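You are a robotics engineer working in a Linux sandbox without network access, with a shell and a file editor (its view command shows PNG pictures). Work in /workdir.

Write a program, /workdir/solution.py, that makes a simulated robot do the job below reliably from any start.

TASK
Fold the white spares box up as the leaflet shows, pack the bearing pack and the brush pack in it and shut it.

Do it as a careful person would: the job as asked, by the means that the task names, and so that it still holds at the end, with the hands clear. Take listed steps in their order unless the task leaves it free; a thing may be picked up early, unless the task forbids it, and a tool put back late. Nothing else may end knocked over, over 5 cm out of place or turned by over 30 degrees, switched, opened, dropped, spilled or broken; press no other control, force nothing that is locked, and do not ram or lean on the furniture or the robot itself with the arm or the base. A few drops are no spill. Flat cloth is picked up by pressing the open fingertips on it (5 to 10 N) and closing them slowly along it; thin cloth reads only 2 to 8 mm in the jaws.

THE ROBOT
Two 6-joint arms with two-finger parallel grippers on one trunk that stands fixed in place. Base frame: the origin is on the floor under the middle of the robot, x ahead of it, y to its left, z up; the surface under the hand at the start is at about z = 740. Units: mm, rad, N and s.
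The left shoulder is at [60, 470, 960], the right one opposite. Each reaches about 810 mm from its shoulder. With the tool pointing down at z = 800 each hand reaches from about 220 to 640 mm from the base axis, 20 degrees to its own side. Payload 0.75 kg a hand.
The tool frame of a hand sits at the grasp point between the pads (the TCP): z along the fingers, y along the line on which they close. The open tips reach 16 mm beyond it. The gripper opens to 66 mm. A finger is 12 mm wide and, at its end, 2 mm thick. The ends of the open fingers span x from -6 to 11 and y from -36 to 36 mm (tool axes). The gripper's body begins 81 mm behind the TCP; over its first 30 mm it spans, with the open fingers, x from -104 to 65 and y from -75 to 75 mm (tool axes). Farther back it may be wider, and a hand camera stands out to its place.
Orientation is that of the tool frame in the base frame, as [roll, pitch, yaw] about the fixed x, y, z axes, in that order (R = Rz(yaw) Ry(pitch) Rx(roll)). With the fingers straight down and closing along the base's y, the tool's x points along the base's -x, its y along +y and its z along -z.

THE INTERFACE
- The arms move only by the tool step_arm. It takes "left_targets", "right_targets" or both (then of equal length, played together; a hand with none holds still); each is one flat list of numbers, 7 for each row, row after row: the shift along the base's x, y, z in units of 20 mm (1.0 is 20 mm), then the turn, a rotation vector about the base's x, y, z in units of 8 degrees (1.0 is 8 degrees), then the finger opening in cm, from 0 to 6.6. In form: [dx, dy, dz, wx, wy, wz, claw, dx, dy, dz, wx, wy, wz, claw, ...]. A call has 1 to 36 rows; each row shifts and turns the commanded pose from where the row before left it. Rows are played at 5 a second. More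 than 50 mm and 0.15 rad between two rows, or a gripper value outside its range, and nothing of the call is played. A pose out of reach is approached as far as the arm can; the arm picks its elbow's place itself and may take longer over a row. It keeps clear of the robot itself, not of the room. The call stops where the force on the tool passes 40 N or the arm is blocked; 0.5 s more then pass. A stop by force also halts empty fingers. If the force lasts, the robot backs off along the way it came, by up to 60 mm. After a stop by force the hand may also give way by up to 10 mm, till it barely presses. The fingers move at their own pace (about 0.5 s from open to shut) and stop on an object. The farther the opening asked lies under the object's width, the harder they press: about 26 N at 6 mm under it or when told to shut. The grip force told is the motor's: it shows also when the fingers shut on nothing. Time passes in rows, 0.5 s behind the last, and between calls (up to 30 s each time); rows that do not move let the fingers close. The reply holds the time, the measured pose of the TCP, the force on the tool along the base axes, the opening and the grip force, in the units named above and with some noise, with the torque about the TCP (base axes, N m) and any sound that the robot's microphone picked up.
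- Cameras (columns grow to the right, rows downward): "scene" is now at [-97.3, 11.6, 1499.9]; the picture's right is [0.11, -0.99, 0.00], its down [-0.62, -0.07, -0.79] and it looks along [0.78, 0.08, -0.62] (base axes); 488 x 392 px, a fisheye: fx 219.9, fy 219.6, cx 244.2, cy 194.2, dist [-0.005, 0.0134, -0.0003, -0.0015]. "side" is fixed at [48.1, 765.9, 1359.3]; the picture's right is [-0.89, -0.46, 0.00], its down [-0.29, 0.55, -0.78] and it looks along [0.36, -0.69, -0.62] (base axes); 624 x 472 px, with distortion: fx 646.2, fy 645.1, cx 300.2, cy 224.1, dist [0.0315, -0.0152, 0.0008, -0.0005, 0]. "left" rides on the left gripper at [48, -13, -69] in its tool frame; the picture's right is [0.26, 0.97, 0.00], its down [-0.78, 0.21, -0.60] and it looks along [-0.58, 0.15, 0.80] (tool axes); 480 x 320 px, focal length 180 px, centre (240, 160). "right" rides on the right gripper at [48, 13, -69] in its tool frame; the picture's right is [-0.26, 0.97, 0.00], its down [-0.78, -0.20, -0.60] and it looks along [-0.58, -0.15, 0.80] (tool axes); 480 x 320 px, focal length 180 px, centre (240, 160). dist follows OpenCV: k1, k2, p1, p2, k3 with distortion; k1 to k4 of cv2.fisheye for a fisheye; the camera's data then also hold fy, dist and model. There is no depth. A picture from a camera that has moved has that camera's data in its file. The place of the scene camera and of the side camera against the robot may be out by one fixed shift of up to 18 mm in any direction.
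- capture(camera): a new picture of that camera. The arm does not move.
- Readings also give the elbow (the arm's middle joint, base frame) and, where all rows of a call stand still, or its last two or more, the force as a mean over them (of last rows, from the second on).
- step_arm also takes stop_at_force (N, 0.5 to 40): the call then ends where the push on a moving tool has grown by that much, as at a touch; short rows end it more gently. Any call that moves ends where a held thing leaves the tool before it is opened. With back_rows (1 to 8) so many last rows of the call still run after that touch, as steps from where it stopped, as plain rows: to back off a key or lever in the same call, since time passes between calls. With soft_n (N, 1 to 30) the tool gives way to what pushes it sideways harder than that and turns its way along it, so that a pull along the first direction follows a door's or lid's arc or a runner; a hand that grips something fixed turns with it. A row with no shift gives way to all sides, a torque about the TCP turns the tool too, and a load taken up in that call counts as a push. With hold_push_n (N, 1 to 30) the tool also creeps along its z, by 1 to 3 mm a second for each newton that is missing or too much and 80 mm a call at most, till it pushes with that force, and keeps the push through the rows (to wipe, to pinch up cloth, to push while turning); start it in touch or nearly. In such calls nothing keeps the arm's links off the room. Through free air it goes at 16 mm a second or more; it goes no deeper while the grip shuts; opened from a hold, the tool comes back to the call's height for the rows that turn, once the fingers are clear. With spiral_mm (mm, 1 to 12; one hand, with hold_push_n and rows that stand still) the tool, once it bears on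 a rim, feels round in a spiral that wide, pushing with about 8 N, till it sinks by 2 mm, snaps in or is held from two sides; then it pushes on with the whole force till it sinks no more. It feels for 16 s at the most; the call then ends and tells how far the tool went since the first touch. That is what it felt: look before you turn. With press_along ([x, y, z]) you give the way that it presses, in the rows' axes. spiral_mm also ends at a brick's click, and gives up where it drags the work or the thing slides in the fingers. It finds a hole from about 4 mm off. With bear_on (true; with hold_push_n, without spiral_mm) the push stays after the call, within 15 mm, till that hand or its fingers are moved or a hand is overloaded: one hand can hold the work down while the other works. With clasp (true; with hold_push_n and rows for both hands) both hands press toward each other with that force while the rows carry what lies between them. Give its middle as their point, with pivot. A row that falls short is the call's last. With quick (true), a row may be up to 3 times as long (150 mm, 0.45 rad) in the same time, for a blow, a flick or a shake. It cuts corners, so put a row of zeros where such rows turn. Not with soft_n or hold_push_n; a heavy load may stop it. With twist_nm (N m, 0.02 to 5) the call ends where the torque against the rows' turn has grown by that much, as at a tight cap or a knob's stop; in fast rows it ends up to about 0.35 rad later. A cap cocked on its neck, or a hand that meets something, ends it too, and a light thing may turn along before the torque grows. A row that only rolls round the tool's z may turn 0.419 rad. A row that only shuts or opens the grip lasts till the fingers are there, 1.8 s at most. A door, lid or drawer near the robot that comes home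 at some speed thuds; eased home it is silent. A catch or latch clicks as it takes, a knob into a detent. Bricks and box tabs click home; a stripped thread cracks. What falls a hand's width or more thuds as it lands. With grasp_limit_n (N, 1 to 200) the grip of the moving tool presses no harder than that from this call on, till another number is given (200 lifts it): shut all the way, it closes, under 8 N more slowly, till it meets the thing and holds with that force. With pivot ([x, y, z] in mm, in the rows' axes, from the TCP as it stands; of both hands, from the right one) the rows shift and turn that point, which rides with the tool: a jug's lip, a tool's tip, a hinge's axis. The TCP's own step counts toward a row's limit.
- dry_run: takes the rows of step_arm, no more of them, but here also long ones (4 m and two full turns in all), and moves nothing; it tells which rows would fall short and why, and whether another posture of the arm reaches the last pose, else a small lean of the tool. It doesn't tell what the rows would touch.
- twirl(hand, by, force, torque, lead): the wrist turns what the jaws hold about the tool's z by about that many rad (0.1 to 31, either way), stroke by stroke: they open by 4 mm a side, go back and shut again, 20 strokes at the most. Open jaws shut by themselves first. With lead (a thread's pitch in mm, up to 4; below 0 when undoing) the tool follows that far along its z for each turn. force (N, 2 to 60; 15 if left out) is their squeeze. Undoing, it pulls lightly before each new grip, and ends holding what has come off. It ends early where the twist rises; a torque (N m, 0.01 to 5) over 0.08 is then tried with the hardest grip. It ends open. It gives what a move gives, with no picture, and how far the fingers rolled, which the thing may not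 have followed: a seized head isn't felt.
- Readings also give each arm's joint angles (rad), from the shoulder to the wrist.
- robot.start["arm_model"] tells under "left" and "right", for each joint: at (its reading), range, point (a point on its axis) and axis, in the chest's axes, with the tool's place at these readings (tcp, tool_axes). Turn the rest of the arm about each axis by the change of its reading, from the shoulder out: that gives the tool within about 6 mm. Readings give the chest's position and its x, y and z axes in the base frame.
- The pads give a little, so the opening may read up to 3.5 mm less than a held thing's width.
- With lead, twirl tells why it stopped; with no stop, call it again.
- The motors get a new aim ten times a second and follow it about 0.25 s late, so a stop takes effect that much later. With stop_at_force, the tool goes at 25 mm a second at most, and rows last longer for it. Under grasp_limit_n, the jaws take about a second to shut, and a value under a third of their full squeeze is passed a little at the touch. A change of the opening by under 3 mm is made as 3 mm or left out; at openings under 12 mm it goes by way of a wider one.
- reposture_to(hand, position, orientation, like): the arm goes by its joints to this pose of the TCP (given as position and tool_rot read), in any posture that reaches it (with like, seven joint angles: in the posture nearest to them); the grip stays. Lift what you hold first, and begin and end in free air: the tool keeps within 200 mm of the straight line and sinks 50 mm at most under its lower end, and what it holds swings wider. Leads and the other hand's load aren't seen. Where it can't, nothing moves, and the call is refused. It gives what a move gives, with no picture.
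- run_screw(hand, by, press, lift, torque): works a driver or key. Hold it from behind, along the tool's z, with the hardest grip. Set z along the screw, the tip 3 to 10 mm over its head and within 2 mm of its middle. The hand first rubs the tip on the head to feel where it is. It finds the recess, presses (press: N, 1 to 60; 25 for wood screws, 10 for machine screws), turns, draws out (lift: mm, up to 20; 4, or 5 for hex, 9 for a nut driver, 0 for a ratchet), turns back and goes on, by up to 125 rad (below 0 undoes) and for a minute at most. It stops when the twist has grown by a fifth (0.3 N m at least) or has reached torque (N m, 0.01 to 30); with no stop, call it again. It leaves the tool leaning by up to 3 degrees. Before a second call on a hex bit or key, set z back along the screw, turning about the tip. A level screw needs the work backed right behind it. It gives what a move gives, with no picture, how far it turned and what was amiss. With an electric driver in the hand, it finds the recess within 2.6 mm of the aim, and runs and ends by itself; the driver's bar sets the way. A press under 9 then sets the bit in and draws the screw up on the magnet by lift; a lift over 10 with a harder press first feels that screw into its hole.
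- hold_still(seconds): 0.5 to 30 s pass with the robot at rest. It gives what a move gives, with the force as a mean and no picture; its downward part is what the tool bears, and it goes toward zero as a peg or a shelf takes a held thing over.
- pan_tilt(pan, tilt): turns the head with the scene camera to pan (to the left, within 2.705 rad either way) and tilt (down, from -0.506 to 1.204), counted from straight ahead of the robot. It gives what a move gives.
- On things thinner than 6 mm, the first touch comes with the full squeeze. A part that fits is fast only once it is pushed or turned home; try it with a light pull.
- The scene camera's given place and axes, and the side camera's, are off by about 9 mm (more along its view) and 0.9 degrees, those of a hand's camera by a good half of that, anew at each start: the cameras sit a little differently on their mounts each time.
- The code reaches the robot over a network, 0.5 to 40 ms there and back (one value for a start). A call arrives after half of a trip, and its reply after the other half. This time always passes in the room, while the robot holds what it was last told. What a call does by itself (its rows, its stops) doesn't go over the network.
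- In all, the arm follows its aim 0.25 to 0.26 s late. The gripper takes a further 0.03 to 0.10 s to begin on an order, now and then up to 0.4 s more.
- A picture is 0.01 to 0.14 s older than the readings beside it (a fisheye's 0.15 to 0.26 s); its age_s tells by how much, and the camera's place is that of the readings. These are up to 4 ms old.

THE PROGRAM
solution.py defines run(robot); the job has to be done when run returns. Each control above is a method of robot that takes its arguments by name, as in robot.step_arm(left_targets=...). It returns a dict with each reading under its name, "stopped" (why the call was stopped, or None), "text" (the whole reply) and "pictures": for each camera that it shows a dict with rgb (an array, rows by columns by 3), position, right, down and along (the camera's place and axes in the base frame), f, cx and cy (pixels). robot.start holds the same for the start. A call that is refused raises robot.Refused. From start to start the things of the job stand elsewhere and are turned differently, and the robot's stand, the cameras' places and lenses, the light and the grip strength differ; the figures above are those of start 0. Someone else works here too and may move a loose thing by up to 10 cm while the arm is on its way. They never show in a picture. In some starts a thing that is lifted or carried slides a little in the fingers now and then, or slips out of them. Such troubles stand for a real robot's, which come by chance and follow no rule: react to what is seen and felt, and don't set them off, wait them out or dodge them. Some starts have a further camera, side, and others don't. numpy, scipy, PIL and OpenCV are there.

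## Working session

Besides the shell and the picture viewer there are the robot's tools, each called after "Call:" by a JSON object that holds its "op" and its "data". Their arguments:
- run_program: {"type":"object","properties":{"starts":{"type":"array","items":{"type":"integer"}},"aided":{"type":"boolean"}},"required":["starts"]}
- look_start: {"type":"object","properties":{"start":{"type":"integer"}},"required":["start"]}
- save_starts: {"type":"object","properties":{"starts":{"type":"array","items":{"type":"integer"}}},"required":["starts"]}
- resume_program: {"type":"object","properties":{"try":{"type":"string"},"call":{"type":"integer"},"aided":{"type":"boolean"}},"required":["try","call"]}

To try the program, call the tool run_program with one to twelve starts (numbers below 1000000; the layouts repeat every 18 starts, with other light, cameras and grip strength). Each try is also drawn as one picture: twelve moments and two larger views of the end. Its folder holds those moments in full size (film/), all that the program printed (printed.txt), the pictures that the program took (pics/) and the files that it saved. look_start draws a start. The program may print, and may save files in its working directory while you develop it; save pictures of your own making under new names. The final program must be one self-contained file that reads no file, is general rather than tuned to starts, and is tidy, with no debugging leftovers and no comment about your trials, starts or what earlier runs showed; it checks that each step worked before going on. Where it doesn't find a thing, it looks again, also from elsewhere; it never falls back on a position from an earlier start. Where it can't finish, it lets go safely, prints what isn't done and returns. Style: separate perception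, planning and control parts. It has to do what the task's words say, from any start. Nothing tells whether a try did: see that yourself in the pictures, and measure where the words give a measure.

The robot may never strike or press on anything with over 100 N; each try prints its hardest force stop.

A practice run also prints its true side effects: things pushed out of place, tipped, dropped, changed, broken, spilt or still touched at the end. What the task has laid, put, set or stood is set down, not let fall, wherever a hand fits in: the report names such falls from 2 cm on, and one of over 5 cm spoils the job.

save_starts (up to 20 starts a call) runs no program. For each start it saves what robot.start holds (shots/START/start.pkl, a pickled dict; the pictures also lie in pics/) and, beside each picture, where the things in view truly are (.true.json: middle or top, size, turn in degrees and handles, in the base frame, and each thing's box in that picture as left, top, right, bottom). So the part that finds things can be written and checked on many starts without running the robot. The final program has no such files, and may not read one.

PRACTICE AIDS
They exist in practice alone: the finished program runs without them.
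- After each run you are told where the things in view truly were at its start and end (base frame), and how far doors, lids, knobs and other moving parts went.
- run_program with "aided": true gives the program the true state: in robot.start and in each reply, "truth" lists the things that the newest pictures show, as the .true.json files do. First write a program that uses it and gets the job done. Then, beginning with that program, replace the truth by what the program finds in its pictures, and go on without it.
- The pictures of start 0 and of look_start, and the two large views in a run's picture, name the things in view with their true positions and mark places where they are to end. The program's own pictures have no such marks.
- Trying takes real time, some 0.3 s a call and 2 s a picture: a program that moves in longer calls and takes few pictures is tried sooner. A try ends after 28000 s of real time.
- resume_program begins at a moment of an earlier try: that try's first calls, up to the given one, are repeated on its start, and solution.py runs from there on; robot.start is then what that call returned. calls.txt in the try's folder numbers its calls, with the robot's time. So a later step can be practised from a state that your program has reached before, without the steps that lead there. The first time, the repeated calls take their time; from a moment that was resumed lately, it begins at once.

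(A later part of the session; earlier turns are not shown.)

```bash
cd /workdir && wc -l src/*.py && cat src/a_geometry.py src/a_model.py
```

```text
  138 src/a_geometry.py
  146 src/a_model.py
  384 src/b_perception.py
  210 src/c_control.py
  475 src/d_planning.py
  439 src/e_job.py
 1792 total
"""Folds the white spares box, packs the bearing pack and the brush pack in it and shuts it.

Units are mm, rad and N; names that end in _deg and the box's fold angles are in degrees.
The box frame has its origin on the table under the middle of the box's floor, with x toward
the box's right side, y toward its lid and z up.
"""
import copy
import itertools

import cv2
import numpy as np
from scipy.ndimage import map_coordinates
from scipy.optimize import least_squares
from scipy.spatial.transform import Rotation

SIDES = ("left", "right")
X, Y, Z = np.eye(3)


class Failure(Exception):
    """A step of the job that could not be done."""


# ------------------------------------------------------------------------------------------------
# Geometry and arm kinematics
# ------------------------------------------------------------------------------------------------

def unit(vector):
    vector = np.asarray(vector, float)
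    return vector / np.linalg.norm(vector)


def turn(rotvec):
    return cv2.Rodrigues(np.asarray(rotvec, float))[0]


def rotvec_of(matrix):
    return Rotation.from_matrix(matrix).as_rotvec()


def wrap(angle):
    return (angle + np.pi) % (2 * np.pi) - np.pi


def make_pose(rotation=np.eye(3), position=(0, 0, 0)):
    pose = np.eye(4)
    pose[:3, :3], pose[:3, 3] = rotation, position
    return pose


def inverse(pose):
    return make_pose(pose[:3, :3].T, -pose[:3, :3].T @ pose[:3, 3])


def apply(pose, points):
    return np.asarray(points, float) @ pose[:3, :3].T + pose[:3, 3]


def nudged(pose, step):
    """The pose shifted by step[:3] and turned about its own origin by the vector step[3:]."""
    return make_pose(turn(step[3:]) @ pose[:3, :3], pose[:3, 3] + step[:3])


def step_between(start, end):
    return np.r_[end[:3, 3] - start[:3, 3], rotvec_of(end[:3, :3] @ start[:3, :3].T)]


def flat_pose(x, y, yaw, z):
    return make_pose(turn(Z * yaw), (x, y, z))


def yaw_of(pose):
    return np.arctan2(pose[1, 0], pose[0, 0])


def turned_like(pose, model):
    """The pose, or the pose turned half round, whichever is nearer to the model."""
    return pose if pose[:3, 0] @ model[:3, 0] > 0 else pose @ flat_pose(0, 0, np.pi, 0)


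SHOULDERS = {"left": np.array([60.0, 470.0, 960.0]), "right": np.array([60.0, -470.0, 960.0])}
JOINT_SIGNS = {"left": np.array([-1, 1, 1, -1, 1, -1]), "right": np.ones(6)}
JOINT_LOW = np.array([-3.054, -1.815, 0.035, -3.054, -1.832, -3.054])
JOINT_HIGH = np.array([3.054, 1.221, 3.106, 3.054, 2.199, 3.054])
UPPER_ARM, FOREARM, HAND_LENGTH = np.array([60.0, 0.0, 300.0]), 300.0, 199.8
TOOL_AXES = np.array([[0.0, 0.0, 1.0], [0.0, 1.0, 0.0], [-1.0, 0.0, 0.0]])
TIP_REACH = 16.0


def arm_chain(side, q):
    """The tool's pose, and each joint's axis and a point on it."""
    shoulder = SHOULDERS[side]
    waist = turn(Z * q[0])
    elbow = shoulder + waist @ turn(Y * q[1]) @ UPPER_ARM
    forearm = waist @ turn(Y * (q[1] + q[2] - np.pi / 2))
    wrist = elbow + forearm[:, 0] * FOREARM
    rolled = forearm @ turn(X * q[3])
    tool = rolled @ turn(Y * q[4]) @ turn(X * q[5]) @ TOOL_AXES
    axes = np.array([Z, waist[:, 1], waist[:, 1], forearm[:, 0], rolled[:, 1], tool[:, 2]])
    points = np.array([shoulder, shoulder, elbow, wrist, wrist, wrist])
    return make_pose(tool, wrist + tool[:, 2] * HAND_LENGTH), axes, points


def tool_pose(side, q):
    return arm_chain(side, q)[0]


def joint_angles(side, pose, like=None):
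    """Inverse kinematics with the elbow up; None where the wrist is out of reach."""
    wrist = pose[:3, 3] - pose[:3, 2] * HAND_LENGTH - SHOULDERS[side]
    upper, out, far = np.linalg.norm(UPPER_ARM), np.hypot(*wrist[:2]), np.linalg.norm(wrist)
    cosine = (upper ** 2 + far ** 2 - FOREARM ** 2) / (2 * upper * far)
    if abs(cosine) > 1:
        return None
    heading = np.arctan2(wrist[1], wrist[0])
    rise = np.arctan2(wrist[2], out) + np.arccos(cosine)
    lean = np.pi / 2 - rise - np.arctan2(UPPER_ARM[0], UPPER_ARM[2])
    dip = -np.arctan2(wrist[2] - upper * np.sin(rise), out - upper * np.cos(rise))
    rest = (turn(Z * heading) @ turn(Y * dip)).T @ pose[:3, :3] @ TOOL_AXES.T
    q = np.array([heading, lean, dip - lean + np.pi / 2, np.arctan2(rest[1, 0], -rest[2, 0]),
                  np.arccos(np.clip(rest[0, 0], -1, 1)), np.arctan2(rest[0, 1], rest[0, 2])])
    if like is not None:
        flipped = np.r_[q[:3], wrap(q[3] + np.pi), -q[4], wrap(q[5] + np.pi)]
        if np.abs(flipped - like).sum() < np.abs(q - like).sum():
            return flipped
    return q


def tip_pose(tip, along, across):
    """The tool's pose with the fingertips at tip, the fingers along one way and closing across."""
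    along = unit(along)
    across = unit(across - along * np.dot(across, along))
    rotation = np.column_stack([np.cross(across, along), across, along])
    return make_pose(rotation, np.asarray(tip, float) - TIP_REACH * along)


def tip_of(pose):
    return pose[:3, 3] + TIP_REACH * pose[:3, 2]


# ------------------------------------------------------------------------------------------------
# Models of the box, the packs and the hands
# ------------------------------------------------------------------------------------------------

TABLE_Z, BOARD, RIM_SPACING = 740.0, 2.9, 6.0
PACK_SIZES = {"bearing pack": np.array([100.0, 48.0, 17.0]), "brush pack": np.array([84.0, 42.0, 17.0])}


def mirrored(half):
    return half + [(-x, y) for x, y in half[::-1]]


class Panel:
    """One panel of the blank: its outline when flat, and the crease that joins it to its parent."""

    def __init__(self, parent, hinge, outward, outline, flip=(1, 1)):
        self.parent = parent
        self.hinge = np.r_[np.multiply(hinge, flip), BOARD / 2]
        self.outward = np.r_[np.multiply(outward, flip), 0.0]
        self.axis = np.cross(self.outward, Z)
        self.outline = np.multiply(outline, flip, dtype=float)[::flip[0] * flip[1]]
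        self.depth = ((self.outline - self.hinge[:2]) @ self.outward[:2]).max()
        self.sides = np.roll(self.outline, -1, 0) - self.outline
        self.normals = np.c_[self.sides[:, 1], -self.sides[:, 0]] / np.linalg.norm(self.sides, axis=1)[:, None]
        self.limits = (self.outline * self.normals).sum(1)

    def outside(self, points):
        """How far points of the flat blank lie outside the panel; negative inside."""
        return (points[..., :2] @ self.normals.T - self.limits).max(-1)


def blank_panels():
    """All panels, parents first. Outlines are convex and run counter-clockwise."""
    panels = {"floor": Panel(None, (0, 0), (1, 0), mirrored([(81.5, -81.6), (81.5, 81.6)]))}
    for name, hinge, outward, parent, half in (
            ("front wall", -81.6, -1, "floor", [(83, -136.7), (83, -81.6)]),
            ("wall top", -136.7, -1, "front wall", [(79.5, -143.4), (79.5, -136.7)]),
            ("inner wall", -143.4, -1, "wall top", [(76.5, -198), (79.5, -143.4)]),
            ("back wall", 81.6, 1, "floor", [(82, 81.6), (82, 136.5)]),
            ("lid", 136.5, 1, "back wall", [(77, 136.5), (77, 290)]),
            ("lid flap", 290, 1, "lid", [(73.5, 290), (61.5, 338)])):
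        panels[name] = Panel(parent, (0, hinge), (0, outward), mirrored(half))
    for side, x in (("left", -1), ("right", 1)):
        panels[f"{side} side"] = Panel(
            "floor", (81.5, 0), (1, 0), [(81.5, -79.5), (137.5, -79.5), (137.5, 79.5), (81.5, 79.5)], (x, 1))
        panels[f"{side} lid wing"] = Panel(
            "lid", (77, 214), (1, 0),
            [(77, 143), (90, 149), (100, 158), (112, 175), (124.5, 196), (124.5, 266), (77, 285)], (x, 1))
        panels[f"{side} tab"] = Panel(
            "inner wall", (44, -198), (0, -1), [(29, -201.5), (60, -201.5), (62, -198), (27, -198)], (x, 1))
        for end, y in (("front", -1), ("back", 1)):
            panels[f"{side} {end} ear"] = Panel(
                f"{side} side", (110, 78.3), (0, 1),
                [(85, 78.3), (135.5, 78.3), (135.5, 119), (125.5, 139), (85, 139)], (x, y))
    return panels


PANELS = blank_panels()


def lineage(name):
    """The panel and all panels between it and the floor."""
    return [name] + lineage(PANELS[name].parent) if name else []


def panel_poses(angles):
    """For each panel, the motion in the box frame that takes it from flat to these fold angles."""
    poses = {None: np.eye(4)}
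    for name, panel in PANELS.items():
        poses[name] = poses[panel.parent]
        if angles.get(name):
            rotation = turn(panel.axis * np.radians(angles[name]))
            poses[name] = poses[name] @ make_pose(rotation, panel.hinge - rotation @ panel.hinge)
    return poses


class Rim:
    """Points along a panel's outline, with their outward normals and whether the board is cut there."""

    def __init__(self, name):
        panel, points, normals = PANELS[name], [], []
        for start, side, normal in zip(panel.outline, panel.sides, panel.normals):
            length = np.linalg.norm(side)
            if length > 8:
                shares = np.linspace(3, length - 3, max(2, int(length / RIM_SPACING))) / length
                points += [np.r_[start + share * side, 0] for share in shares]
                normals += [np.r_[normal, 0]] * len(shares)
        self.points, self.normals = np.array(points), np.array(normals)
        beyond = self.points + 1.5 * self.normals
        self.cut = np.all([other.outside(beyond) > 0 for other in PANELS.values()], axis=0)


RIMS = {name: Rim(name) for name in PANELS}


class Box:
    """Where the box stands and how far each of its creases is folded."""

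    def __init__(self, pose, angles=()):
        self.pose, self.angles = pose, dict.fromkeys(PANELS, 0.0)
        self.angles.update(angles)

    def folded(self, angles):
        return Box(self.pose, {**self.angles, **angles})

    def corners(self):
        """Each panel's corners in the base frame."""
        poses = panel_poses(self.angles)
        return [apply(self.pose @ poses[name], np.c_[panel.outline, np.full(len(panel.outline), BOARD)])
                for name, panel in PANELS.items()]

    def rim_points(self, names=PANELS):
        poses = panel_poses(self.angles)
        return np.vstack([apply(self.pose @ poses[name], RIMS[name].points + Z * BOARD) for name in names])


def cuboid_corners(size):
    """The corners of a cuboid that stands centred on the origin."""
    return np.array(list(itertools.product((-0.5, 0.5), (-0.5, 0.5), (0, 1)))) * size


def hand_blocks(side, opening):
    """Blocks that enclose a hand, as (low corner, high corner) in the tool frame."""
    camera = -13 if side == "left" else 13
    blocks = [((-20, -77, 90), (28, 77, 116)), ((20, camera - 14, 83), (64, camera + 14, 112)),
              ((-42, -24, 100), (24, 24, 152)), ((-118, -26, 114), (-42, 26, 156)),
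              ((-32, -32, 152), (32, 32, 235))]
    for low, high in ((0, 8), (8, 18), (18, 32), (32, 50), (50, 90)):
        middle = (low + high) / 2
        wide, inner, outer = 6 + 0.33 * middle, opening / 2 + 0.085 * middle, opening / 2 + 2 + min(middle / 2, 25)
        blocks += [((-wide, inner, low), (wide, outer, high)), ((-wide, -outer, low), (wide, -inner, high))]
    return np.sort(np.array(blocks, float) * [1, 1, -1] + [0, 0, TIP_REACH], axis=1)


def outside_blocks(blocks, points):
    """The distance from each point to the nearest block; negative inside."""
    beyond = np.maximum(blocks[:, 0] - points[..., None, :], points[..., None, :] - blocks[:, 1])
    return (np.linalg.norm(np.maximum(beyond, 0), axis=-1) + np.minimum(beyond.max(-1), 0)).min(-1)


def block_points(blocks):
    """For each block, its corners and the middles between them."""
    shares = np.array(list(itertools.product((0, 0.5, 1), repeat=3)))
    return blocks[:, None, 0] + shares * (blocks[:, None, 1] - blocks[:, None, 0])
```

```bash
cd /workdir && cat src/d_planning.py
```

```text
# ------------------------------------------------------------------------------------------------
# Planning: manoeuvres, as lists of moves in the frame of the thing that is worked on
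# ------------------------------------------------------------------------------------------------

DOWN = np.diag([-1.0, 1.0, -1.0])
RESTS = {"left": Waypoint(make_pose(DOWN, (300, 400, 1000)), push=np.zeros(3), by_joints=True, fixed=True),
         "right": Waypoint(make_pose(DOWN, (300, -400, 1000)), push=np.zeros(3), by_joints=True, fixed=True)}
CREASE_KEEPS = 0.595      # the share of a held fold that stays after the card has sprung back
CREASE_SECONDS = 8.0
FIRM, GENTLE = 200.0, 9.0
LOW_CARRY, HIGH_CARRY = 30.0, 75.0


class Move:
    """Waypoints for one hand or both, and what has to hold after them.

    free: nothing is touched. squeeze: the grip's limit. exact: the goal is insisted on. wait: seconds
    to stay. width: the range of the opening. lag: how far the tips may fall short. confirm: the
    hand's camera checks that the box is still in its place. trim: the push is checked by its reading.
    """

    def __init__(self, free=False, squeeze=None, exact=False, wait=0.0, width=None, lag=None, confirm=False,
                 trim=False, **paths):
        self.paths = {side: path if isinstance(path, list) else [path] for side, path in paths.items()}
        self.free, self.squeeze, self.exact, self.wait = free, squeeze, exact, wait
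        self.width, self.lag, self.confirm, self.trim = width, lag, confirm, trim


def by(side, path, **terms):
    return Move(**{side: path}, **terms)


def aim(tip, along, across, offset=0.0, flip=1, **terms):
    """The waypoint that has tip at offset from the middle between the fingertips, toward across."""
    pose = tip_pose(tip, along, np.multiply(across, flip, dtype=float))
    return Waypoint(pose @ make_pose(position=(0, -offset * flip, 0)), **terms)


def shifted(point, shift, **terms):
    return Waypoint(make_pose(point.pose[:3, :3], point.pose[:3, 3] + shift), **terms)


def slanted(toward, angle_deg):
    """The direction that is turned from straight down toward a level one."""
    angle = np.radians(angle_deg)
    return np.sin(angle) * np.asarray(toward, float) - np.cos(angle) * Z


def approach(side, goal, grip, heights, way=Z, confirm=True):
    """Comes to the first height over a waypoint from anywhere, then sinks in stages."""
    hover = by(side, shifted(goal, way * heights[0], grip=grip, by_joints=True), free=True, confirm=confirm)
    return [hover] + [by(side, shifted(goal, way * height), free=True, lag=9) for height in heights[1:]]


def press_down(side, point, force):
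    return [by(side, [point, Waypoint(push=-force / 2 * Z)], lag=9, trim=True),
            by(side, Waypoint(push=-force * Z, rows=2), trim=True)]


def leave(side, point, height=90.0, way=Z):
    return [by(side, [Waypoint(push=np.zeros(3)), shifted(point, way * height)], free=True)]


def pinch(side, width=None, squeeze=FIRM):
    return [by(side, [Waypoint(grip=0), Waypoint(rows=3)], squeeze=squeeze, width=width)]


def rest(side):
    return [by(side, RESTS[side], free=True)]


def other(side):
    return SIDES[1 - SIDES.index(side)]


def pinned(side, spot, along, across, work):
    """The work, done by one hand while the other presses the box onto the table."""
    tip = aim([*spot, 5], along, across)
    return (approach(side, tip, 0, (95, 17, 5)) + press_down(side, tip, 16)
            + work + rest(other(side)) + leave(side, tip))


class Flap:
    """A flap that is folded up from the table: the hand for it, and the place on its crease."""

    def __init__(self, name, side, shift, lean_deg=0.0, pin=None):
        panel = PANELS[name]
        self.name, self.side, self.lean_deg, self.pin = name, side, lean_deg, pin
        self.depth, self.inward = panel.depth, -panel.outward
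        self.origin = panel.hinge * [1, 1, 0] + Y * shift

    def place(self, inward, height):
        return self.origin + inward * self.inward + height * Z


FLOOR_PIN = ("right", (0, -65), (0.1, 0.8, -1), Y)
LID_PIN = ("right", (0, 150), (0, 0.6, -1), X)
FLAPS = {flap.name: flap for flap in (
    Flap("left side", "left", 58, 15, FLOOR_PIN), Flap("right side", "left", 58, 22, FLOOR_PIN),
    Flap("inner wall", "right", 0), Flap("lid flap", "left", 0, 20, LID_PIN),
    Flap("left lid wing", "left", 26, 15, LID_PIN), Flap("right lid wing", "left", 26, 15, LID_PIN))}


def lift_flap(flap, flip, tilt_deg, top_deg=45.0):
    """Presses beside the crease with one finger, nips the flap's edge with the other and tilts it up."""
    side, span = flap.side, min(66.0, flap.depth + 10)

    def nip(angle_deg, width, **terms):
        along = slanted(-flap.inward, angle_deg)
        return aim(flap.place(6.5, 4.5), along, flap.inward, width / 2, flip, **terms)

    level = nip(tilt_deg, span, rows=2)
    return approach(side, level, span, (80, 20, 7)) + press_down(side, level, 18) + [
        by(side, [nip(tilt_deg, span - 4, grip=span - 14, drag=-Z), Waypoint(rows=3)], squeeze=GENTLE),
        by(side, nip(tilt_deg + 4, span - 4, rows=8)),
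        by(side, nip(top_deg, span - 4 - top_deg / 10, rows=10), wait=3),
        by(side, [nip(top_deg - 10, 66, grip=66, rows=4), nip(0, 66, rows=5)])] + leave(side, nip(0, 66))


def fold_flap(flap, flip, now_deg, top_deg):
    """Pushes a lifted flap over with the outer finger and keeps it there till the crease has set."""
    def behind(angle_deg, bias=3.0):
        cos, sin = np.cos(np.radians(angle_deg)), np.sin(np.radians(angle_deg))
        if angle_deg <= 90:
            inward, height = (bias - flap.depth) * cos - 1.5 * sin, max(flap.depth * sin - 17, 1)
        else:
            inward, height = (17 - flap.depth) * cos - 1.5 * sin, (flap.depth - 17) * sin - 1.5 * cos
        return aim(flap.place(inward, height + 3.5), slanted(-Y, flap.lean_deg), flap.inward, -33, flip, speed=8)

    def arc(first, last, bias=3.0):
        return [behind(angle, bias) for angle in np.linspace(first, last, int(abs(last - first) / 8) + 2)]

    side, first = flap.side, min(max(now_deg - 8, 20), 75)
    back = arc(top_deg, min(CREASE_KEEPS * top_deg - 12, 75), -6)
    return pinned(*flap.pin, approach(side, shifted(behind(first), 4 * Z - 13 * flap.inward), 66, (85, 0)) + [
        by(side, arc(first, top_deg), exact=True, wait=CREASE_SECONDS), by(side, back)] + leave(side, back[-1]))


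def on_panel(name, angles, spot, along, flip, **terms):
    """The waypoint that pinches a panel at a spot of the flat blank, with the fingers along it."""
    pose = panel_poses(angles)[name] @ tip_pose([*spot, BOARD / 2], [*along, 0], Z * flip)
    return Waypoint(pose, **terms)


def turn_ear(name, flip, now_deg, top_deg):
    """Takes an ear from above and turns it into the box, far enough for it to stay square."""
    panel = PANELS[name]
    out, end = np.sign(panel.hinge[:2])
    side = "left" if end > 0 else "right"

    def held(angle_deg, **terms):
        return on_panel(name, {panel.parent: 87, name: angle_deg}, (115 * out, 118.3 * end), (-out, 0), flip, **terms)

    def arc(first, last):
        return [held(angle) for angle in np.linspace(first, last, int(abs(last - first) / 7) + 2)[1:]]

    square = CREASE_KEEPS * top_deg + 3
    work = approach(side, held(now_deg), 36, (80, 0)) + pinch(side, (0.5, 6)) + [
        by(side, arc(now_deg, top_deg), exact=False, wait=CREASE_SECONDS, width=(0.5, 6)),
        by(side, arc(top_deg, square)), by(side, Waypoint(grip=24, rows=3))] + leave(side, held(square), 75)
    return pinned(other(side), (0, -112 * end), (0.1, 0.5 * end, -1), Y, work)


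ROLL_X = 42.0


def across_front(y, z, tilt_deg, offset, **terms):
    """A waypoint of the hand that works on the front wall; it leans forward by the tilt."""
    return aim((ROLL_X, y, z), slanted(Y, tilt_deg), Y, offset, **terms)


def raise_front_wall():
    """Slips the outer finger under the lifted inner wall and brings the front wall upright."""
    def outer(y, z, tilt_deg):
        return across_front(y, z + 1.5, tilt_deg, -33, speed=8)

    push = [outer(-165, 5, 45), outer(-150, 12, 45), outer(-138, 22, 45), outer(-122, 36, 42),
            outer(-102, 44, 38), outer(-84, 45, 33)]
    return approach("right", outer(-213, 6, 45), 66, (85, 24, 4)) + [
        by("right", outer(-200, 6, 45), free=True), by("right", push, wait=5),
        by("right", [outer(-102, 44, 33), outer(-130, 45, 33)]), by("right", outer(-175, 115, 33), free=True)]


def roll_inner_wall(now):
    """Strokes the inner wall over the front ears and down, and ends with both walls in the jaws."""
    def stroke(front, top, inner, tilt_deg, width, short=0.0, push=None):
        angles = {"front wall": max(front, now["front wall"]), "wall top": max(top, now["wall top"]),
                  "inner wall": max(inner, min(now["inner wall"], 95))}
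        _, y, z = apply(panel_poses(angles)["inner wall"], [0, -185.4, 0])
        return across_front(y - short, z + 2.5, tilt_deg, width / 2, grip=width, speed=5,
                            push=None if push is None else np.array([0, *push], float))

    clear = shifted(stroke(50, 0, 23, 20, 60, 25), Z * now["inner wall"] / 4, grip=60, by_joints=True)
    return [
        by("right", clear, free=True),
        by("right", [stroke(50, 0, 23, 20, 60, 8), stroke(70, 3, 28, 20, 60, 2), stroke(86, 8, 38, 20, 60, 2),
                     stroke(86, 12, 60, 20, 60, 2), stroke(86, 13, 80, 18, 60, 1), stroke(86, 14, 95, 14, 58, 0, (0, -3))]),
        by("right", [stroke(86, 15, 110, 10, 52, 0, (-2, -7)), stroke(86, 20, 120, 6, 46, 0, (-3, -10))]),
        by("right", [stroke(88, 30, 120, 0, 38, 0, (0, -10)), Waypoint(rows=10)]),
        by("right", [stroke(90, 50, 110, 0, 26, 0, (0, -6)), across_front(-68, 27, 0, 9, grip=18, push=-2 * Z, speed=5)]),
        by("right", [across_front(-78.2, 24, 0, 0, grip=0, push=np.zeros(3), rows=3), Waypoint(rows=6)],
           squeeze=GENTLE, width=(6, 16))]


def close_front(now, force):
    """Raises the front wall, rolls the inner wall over and presses its tabs into the floor."""
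    along = slanted(-Y, 25)
    clamp, loose = (aim((x, 25, 28), along, X) for x in (-81.5, -85.5))
    moves = approach("left", loose, 45, (90, 35, 0), -along) + [
        by("left", [clamp.changed(grip=0), Waypoint(rows=3)], squeeze=FIRM, width=(0.5, 6)),
        by("left", Waypoint(push=-12 * Z, rows=2))]
    if now["front wall"] < 40:
        moves += raise_front_wall()
        now = {"front wall": 50, "wall top": 0, "inner wall": 23}
    moves += roll_inner_wall(now)
    moves += [by("left", [Waypoint(push=np.zeros(3)), Waypoint(grip=30, rows=3)])] + leave("left", clamp, 80)
    along = slanted(X, 22)
    top = aim((-55, -75, 62), along, X)
    aside = by("left", aim((-110, 30, 130), along, X, grip=0, by_joints=True), free=True)
    moves += [aside]
    moves += [by("left", shifted(top, -along * gap), free=True) for gap in (60, 20, 8)]
    moves += [by("left", [shifted(top, along * share * force / 6, push=-share * force * Z, rows=3), Waypoint(rows=3)])
              for share in (0.4, 0.75, 1)]
    moves += [by("right", Waypoint(grip=0, rows=6), squeeze=FIRM), by("right", Waypoint(grip=30, rows=5))]
    return (moves + leave("left", top, 60, -along) + [aside] + rest("left") + leave("right", across_front(-78.2, 24, 0, 0)))


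def from_behind(y, z, rise_deg, **terms):
    return aim((0, y, z), slanted(-Y, 90 - rise_deg), X, **terms)


def on_lid(wall_deg, lid_deg, out=138.0, **terms):
    """The shut left fingers against the lid's outside, this far out from its crease."""
    angles = {"back wall": wall_deg, "lid": lid_deg}
    pose = panel_poses(angles)["lid"]
    rise = np.interp(wall_deg + lid_deg, [33, 90, 130], [22, 40, 50])
    corner = 6 * np.sqrt(1 - (slanted(-Y, 90 - rise) @ pose[:3, 2]) ** 2)
    return from_behind(*apply(pose, (0, 136.5 + out, -corner))[1:], rise, **terms)


def behind_lid(wall_deg):
    """Brings the left fingers under a lid that slants up."""
    under = on_lid(max(wall_deg - 10, 13), 0)
    far = shifted(under, 55 * Y)
    return [by("left", from_behind(*(tip_of(far.pose)[1:] + [15, 100]), 50, grip=0, by_joints=True), free=True),
            by("left", far, free=True), by("left", shifted(under, 0), free=True)]


def raise_back_wall(now):
    """Lifts the lid by its flap to break the back wall's crease, then stands the wall up from behind."""
    def held(wall_deg, flap_deg, out=0.0, pull=0.0, **terms):
        point = on_panel("lid flap", {"back wall": wall_deg, "lid flap": flap_deg}, (0, 312 + out), (0, -1), -1)
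        return shifted(point, pull * slanted(Y, 90 + wall_deg), **terms)

    work, wall = [], now["back wall"]
    if wall < 17:
        first = min(now["lid flap"] - 3, 67)
        work += [by("left", held(wall, first, 70, grip=30, by_joints=True), free=True, confirm=True),
                 by("left", held(wall, first), free=True, lag=9)] + pinch("left", (0.5, 6))
        work += [by("left", [held(angle, first - angle / 5, pull=3) for angle in np.linspace(wall, 62, 11)[1:]], wait=6),
                 by("left", [held(angle, first - angle / 5, pull=1) for angle in np.linspace(56, 26, 5)]),
                 by("left", held(24, first - 3, grip=30, rows=3)), by("left", held(24, first - 3, 50), free=True)]
        wall = 23
    up = [on_lid(angle, 8, 132, speed=15) for angle in np.linspace(wall - 3, 90, 10)] + [on_lid(90, 14)]
    down = [on_lid(angle, 0) for angle in (80, 65, 50, 34)]
    work += behind_lid(wall) + [by("left", up, wait=CREASE_SECONDS, lag=9), by("left", down),
                                by("left", [shifted(down[-1], 60 * Y), shifted(down[-1], 70 * Y + 110 * Z)], free=True)]
    return pinned("right", (0, 15), (0, 0.37, -1), X, work)


def shut_lid(now):
    """One hand lowers the lid while the other steers its flap in behind the front wall."""
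    def at(y, z, **terms):
        return aim((0, y, z), (0, 1, -0.6), Z, **terms)

    def on_flap(flap_deg):
        pose = panel_poses({"back wall": 90, "lid": 61, "lid flap": flap_deg})["lid flap"]
        return at(*apply(pose, (0, 330, -1.5))[1:], speed=8)

    def lowered(lid_deg, **terms):
        return on_lid(90, lid_deg, 125, speed=8, **terms)

    wall = now["back wall"]
    moves = behind_lid(wall) + [
        by("left", [on_lid(angle, 8, 130, speed=15) for angle in np.linspace(wall - 3, 90, 7)], lag=9),
        by("right", at(-130, 130, grip=0, by_joints=True), free=True),
        by("left", [lowered(angle) for angle in (15, 28, 40, 46)], lag=7),
        by("left", [lowered(angle) for angle in (52, 57, 61)], lag=7),
        by("right", on_flap(42), free=True),
        by("right", [on_flap(angle) for angle in (60, 75, 90, 105)])]
    moves += [Move(left=lowered(angle), right=at(y, z, speed=6))
              for angle, y, z in ((67, -58, 78), (72, -55, 68), (75, -50, 67), (80, -58, 66))]
    moves += [by("right", [at(-95, 68), at(-130, 100)], free=True)] + rest("right")
    home = [lowered(85), lowered(90.5, push=-4 * Z), Waypoint(rows=3)]
    return moves + [by("left", home, wait=CREASE_SECONDS)] + leave("left", lowered(90))


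def press_lid(side, flip):
    tip = aim((0, -50, 58), slanted(Y if side == "right" else -Y, 15), X, flip=flip)
    return approach(side, tip, 0, (90, 30)) + [
        by(side, [tip.changed(speed=5), Waypoint(push=-5 * Z, rows=3)], wait=CREASE_SECONDS)] + leave(side, tip)


def slide_blank(side, spot, flip, motion):
    """Presses on the flat blank with the open fingertips and drags it by a motion of its frame."""
    start = aim([*spot, 4.5], -Z, X, flip=flip)
    end = Waypoint(motion @ start.pose, speed=8)
    way = end.pose[:3, 3] - start.pose[:3, 3] + 1e-3 * X
    end = end.changed(push=5 * unit(way) - 12 * Z, drag=unit(way) - Z / 2)
    return approach(side, start, 66, (80, 16, 5)) + press_down(side, start, 12) + [by(side, end)] + leave(side, end)


def carry_box(side, spot, flip, motion):
    """Takes the box by a side wall and draws it over the table by a motion of its frame."""
    held, loose = (aim((x, spot[1], 30), -Z, X, flip=flip) for x in (spot[0], spot[0] * 1.03))
    end = Waypoint(motion @ held.pose, speed=12)
    return approach(side, loose, 40, (80, 0)) + [
        by(side, [held.changed(grip=0), Waypoint(rows=3)], squeeze=FIRM, width=(0.5, 6)),
        by(side, shifted(end, Z, speed=12)), by(side, end.changed(grip=34, rows=3))] + leave(side, end, 80)


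def over_pack(pose, hold, height, **terms):
    """The right hand over a pack. The hold is the tool's lean along the pack, and its flip."""
    lean_deg, flip = hold
    return aim(pose[:3, 3] + height * Z, slanted(pose[:3, 0], lean_deg), pose[:3, 1], flip=flip, **terms)


def hover_over(pose, hold):
    return [by("right", over_pack(pose, hold, 140, grip=66, by_joints=True), free=True)]


def move_pack(name, start, end, hold, height):
    """Takes a pack by its long sides, carries it low, lifts it to a height near its end and sets it down."""
    width = PACK_SIZES[name][1]
    held = (width - 5, width + 3)
    grasp, release = over_pack(start, hold, 7), over_pack(end, hold, 6.5)
    way = step_between(grasp.pose, release.pose)
    near = Waypoint(nudged(grasp.pose, way * max(1 - 200 / np.linalg.norm(way[:3]), 0)))
    return approach("right", grasp, 66, (100, 28, 0))[1:] + pinch("right", held) + [
        by("right", shifted(grasp, LOW_CARRY * Z, speed=15), free=True, width=held),
        by("right", [shifted(near, LOW_CARRY * Z), shifted(near, height * Z), shifted(release, height * Z)],
           free=True, width=held),
        by("right", shifted(release, 20 * Z, speed=20), free=True, width=held, lag=9),
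        by("right", release.changed(speed=7)), by("right", Waypoint(grip=width + 7, rows=2))] + leave("right", release, 110)


# ------------------------------------------------------------------------------------------------
# Planning: whether a manoeuvre can be done, where to do it, and where to look from
# ------------------------------------------------------------------------------------------------

STAND = np.array([[[-300, -700, 780], [190, 700, 830]]], float)
LONGEST_REACH = 596.0


class Planner:
    """Tries manoeuvres out on the model. A margin is in mm, or in hundredths of a rad for a joint."""

    def __init__(self, hands):
        self.hands, self.table = hands, None

    def joint_margin(self, side, q):
        reach = np.linalg.norm(arm_chain(side, q)[2][3] - SHOULDERS[side])
        return min(LONGEST_REACH - reach, 100 * np.minimum(q - JOINT_LOW, JOINT_HIGH - q).min() - 8, 100 * abs(q[4]) - 30)

    def hand(self, side, q, grip):
        """The tool's pose, the hand's blocks, points on them, and points along the forearm."""
        pose, _, joints = arm_chain(side, q + self.hands[side].calibration[:6])
        blocks = hand_blocks(side, grip)
        forearm = joints[2] + np.linspace(0, 1, 8)[:, None] * (joints[3] - joints[2])
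        return pose, blocks, apply(pose, block_points(blocks)).reshape(-1, 3), forearm

    def room_margin(self, hand):
        _, _, points, forearm = hand
        margins = [outside_blocks(STAND, points).min() - 10, outside_blocks(STAND, forearm).min() - 40]
        if self.table:
            margins.append(self.table.room_behind(points - 0.6 * (points[:, 2:] - TABLE_Z) * X) - 10)
        return min(margins)

    @staticmethod
    def gap_between(first, second):
        if np.linalg.norm(first[0][:3, 3] - second[0][:3, 3]) > 420:
            return np.inf
        gaps = []
        for (pose, blocks, _, _), (_, _, points, forearm) in ((first, second), (second, first)):
            gaps += [outside_blocks(blocks, apply(inverse(pose), points)).min(),
                     outside_blocks(blocks, apply(inverse(pose), forearm)).min() - 30]
        return min(gaps)

    def margin(self, moves, frame, enough=0.0):
        """The least margin of the moves, played from the rests; gives up once it is under enough."""
        state = {side: (self.hands[side].joints_for(RESTS[side].pose), 66.0) for side in SIDES}
        least, stages = np.inf, []
        for move in moves:
            for side, path in move.paths.items():
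                for point in path:
                    first, grip = state[side]
                    q = first if point.pose is None else self.hands[side].joints_for(
                        point.placed(frame).pose, None if point.by_joints else first)
                    if q is None or not point.by_joints and np.abs(q - first).max() > 2:
                        return -np.inf
                    least = min(least, self.joint_margin(side, q))
                    if point.push is not None and point.push[2] < -5 and self.table:
                        least = min(least, tip_of(tool_pose(side, q))[0] - self.table.near - 12)
                    if least < enough:
                        return least
                    for share in (0.15, 0.4, 0.7, 0.85, 1) if point.by_joints else (1,):
                        state[side] = (first + share * (q - first), grip if point.grip is None else point.grip)
                        stages.append((side, dict(state)))
        for side, state in stages:
            moving, still = (self.hand(name, *state[name]) for name in (side, other(side)))
            least = min(least, self.room_margin(moving), self.gap_between(moving, still) - 4)
            if least < enough:
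                break
        return least

    def choose(self, variants, frame, enough=0.0):
        """The first of these manoeuvres that has enough margin, or None."""
        return next((moves for moves in variants if self.margin(moves, frame, enough) >= enough), None)

    def pack_hold(self, name, start, ends, height):
        """The most upright way to hold a pack that reaches one of the ends, and that end."""
        for enough in (10.0, 0.0):
            for lean_deg, end, flip in itertools.product((0, 8, -8, 16, -16, 24, -24, 32, -32), ends, (1, -1)):
                hold, end = (lean_deg, flip), turned_like(end, start)
                moves = hover_over(start, hold) + move_pack(name, start, end, hold, height)
                if self.margin(moves, np.eye(4), enough) >= enough:
                    return hold, end
        raise Failure(f"the {name} is out of reach")

    def stands_well(self, box, needs, spare=0.0):
        """Whether the box is on the table with these points of it, and clear of what stands there."""
        support = apply(box.pose, [(*point, 0) for point in [(-55, -80), (-55, 80), *needs]])
        return (support[:, 0].min() >= self.table.near + spare
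                and self.table.room_behind(np.vstack(box.corners())) >= 10 + spare)

    def station(self, variants, box, wish, needs, yaws_deg):
        """The box's pose nearest to the wished place at which one of the manoeuvres goes with ease."""
        shifts = sorted(itertools.product(range(-30, 136, 15), range(-120, 121, 15), yaws_deg),
                        key=lambda s: s[0] ** 2 + s[1] ** 2 + (3 * (s[2] - yaws_deg[0])) ** 2)
        for enough in (8.0, 3.0):
            for x, y, yaw_deg in shifts:
                pose = flat_pose(wish[0] + x, wish[1] + y, np.radians(yaw_deg), box.pose[2, 3])
                if self.stands_well(Box(pose, box.angles), needs, enough) and self.choose(variants, pose, enough):
                    return pose
        return None

    def viewpoints(self, side, distances, leans_deg, rolls_deg, focus, swing_deg=0.0):
        """Tool poses whose camera has the focus in the middle of what the fingers leave free."""
        heading = np.arctan2(*(focus - SHOULDERS[side])[1::-1])
        sight = CAMERA_MOUNTS[side][:3, :3] @ unit([0, -85, 180])
        for distance, lean, roll in itertools.product(distances, leans_deg, rolls_deg):
            rotation = (turn(Z * heading) @ turn(-Y * np.radians(lean)) @ turn(X * np.radians(swing_deg))
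                        @ turn(Z * np.radians(roll)) @ DOWN)
            yield make_pose(rotation, focus - rotation @ (CAMERA_MOUNTS[side][:3, 3] + distance * sight))

    def best_viewpoint(self, choices, box, targets):
        """Of these (side, tool pose), the safe one that shows most of the targets, and largest."""
        def worth(choice):
            side, pose = choice
            local = apply(inverse(pose @ CAMERA_MOUNTS[side]), targets)
            across, down = (local[:, :2] / np.maximum(local[:, 2:], 1) * 180).T
            free = (np.abs(across) < 230) & (down > -152) & (down < np.interp(np.abs(across), [70, 170], [-28, 5]))
            return (free / np.linalg.norm(local, axis=1) ** 0.5).sum()

        rim = box.rim_points()
        for side, pose in sorted(choices, key=worth, reverse=True):
            q = self.hands[side].joints_for(pose)
            if q is not None and self.joint_margin(side, q) > 5:
                hand = self.hand(side, q, 66)
                if self.room_margin(hand) > 20 and outside_blocks(hand[1], apply(inverse(pose), rim)).min() > 45 \
                        and tip_of(pose)[2] > TABLE_Z + 65:
                    return side, pose
        return None
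```

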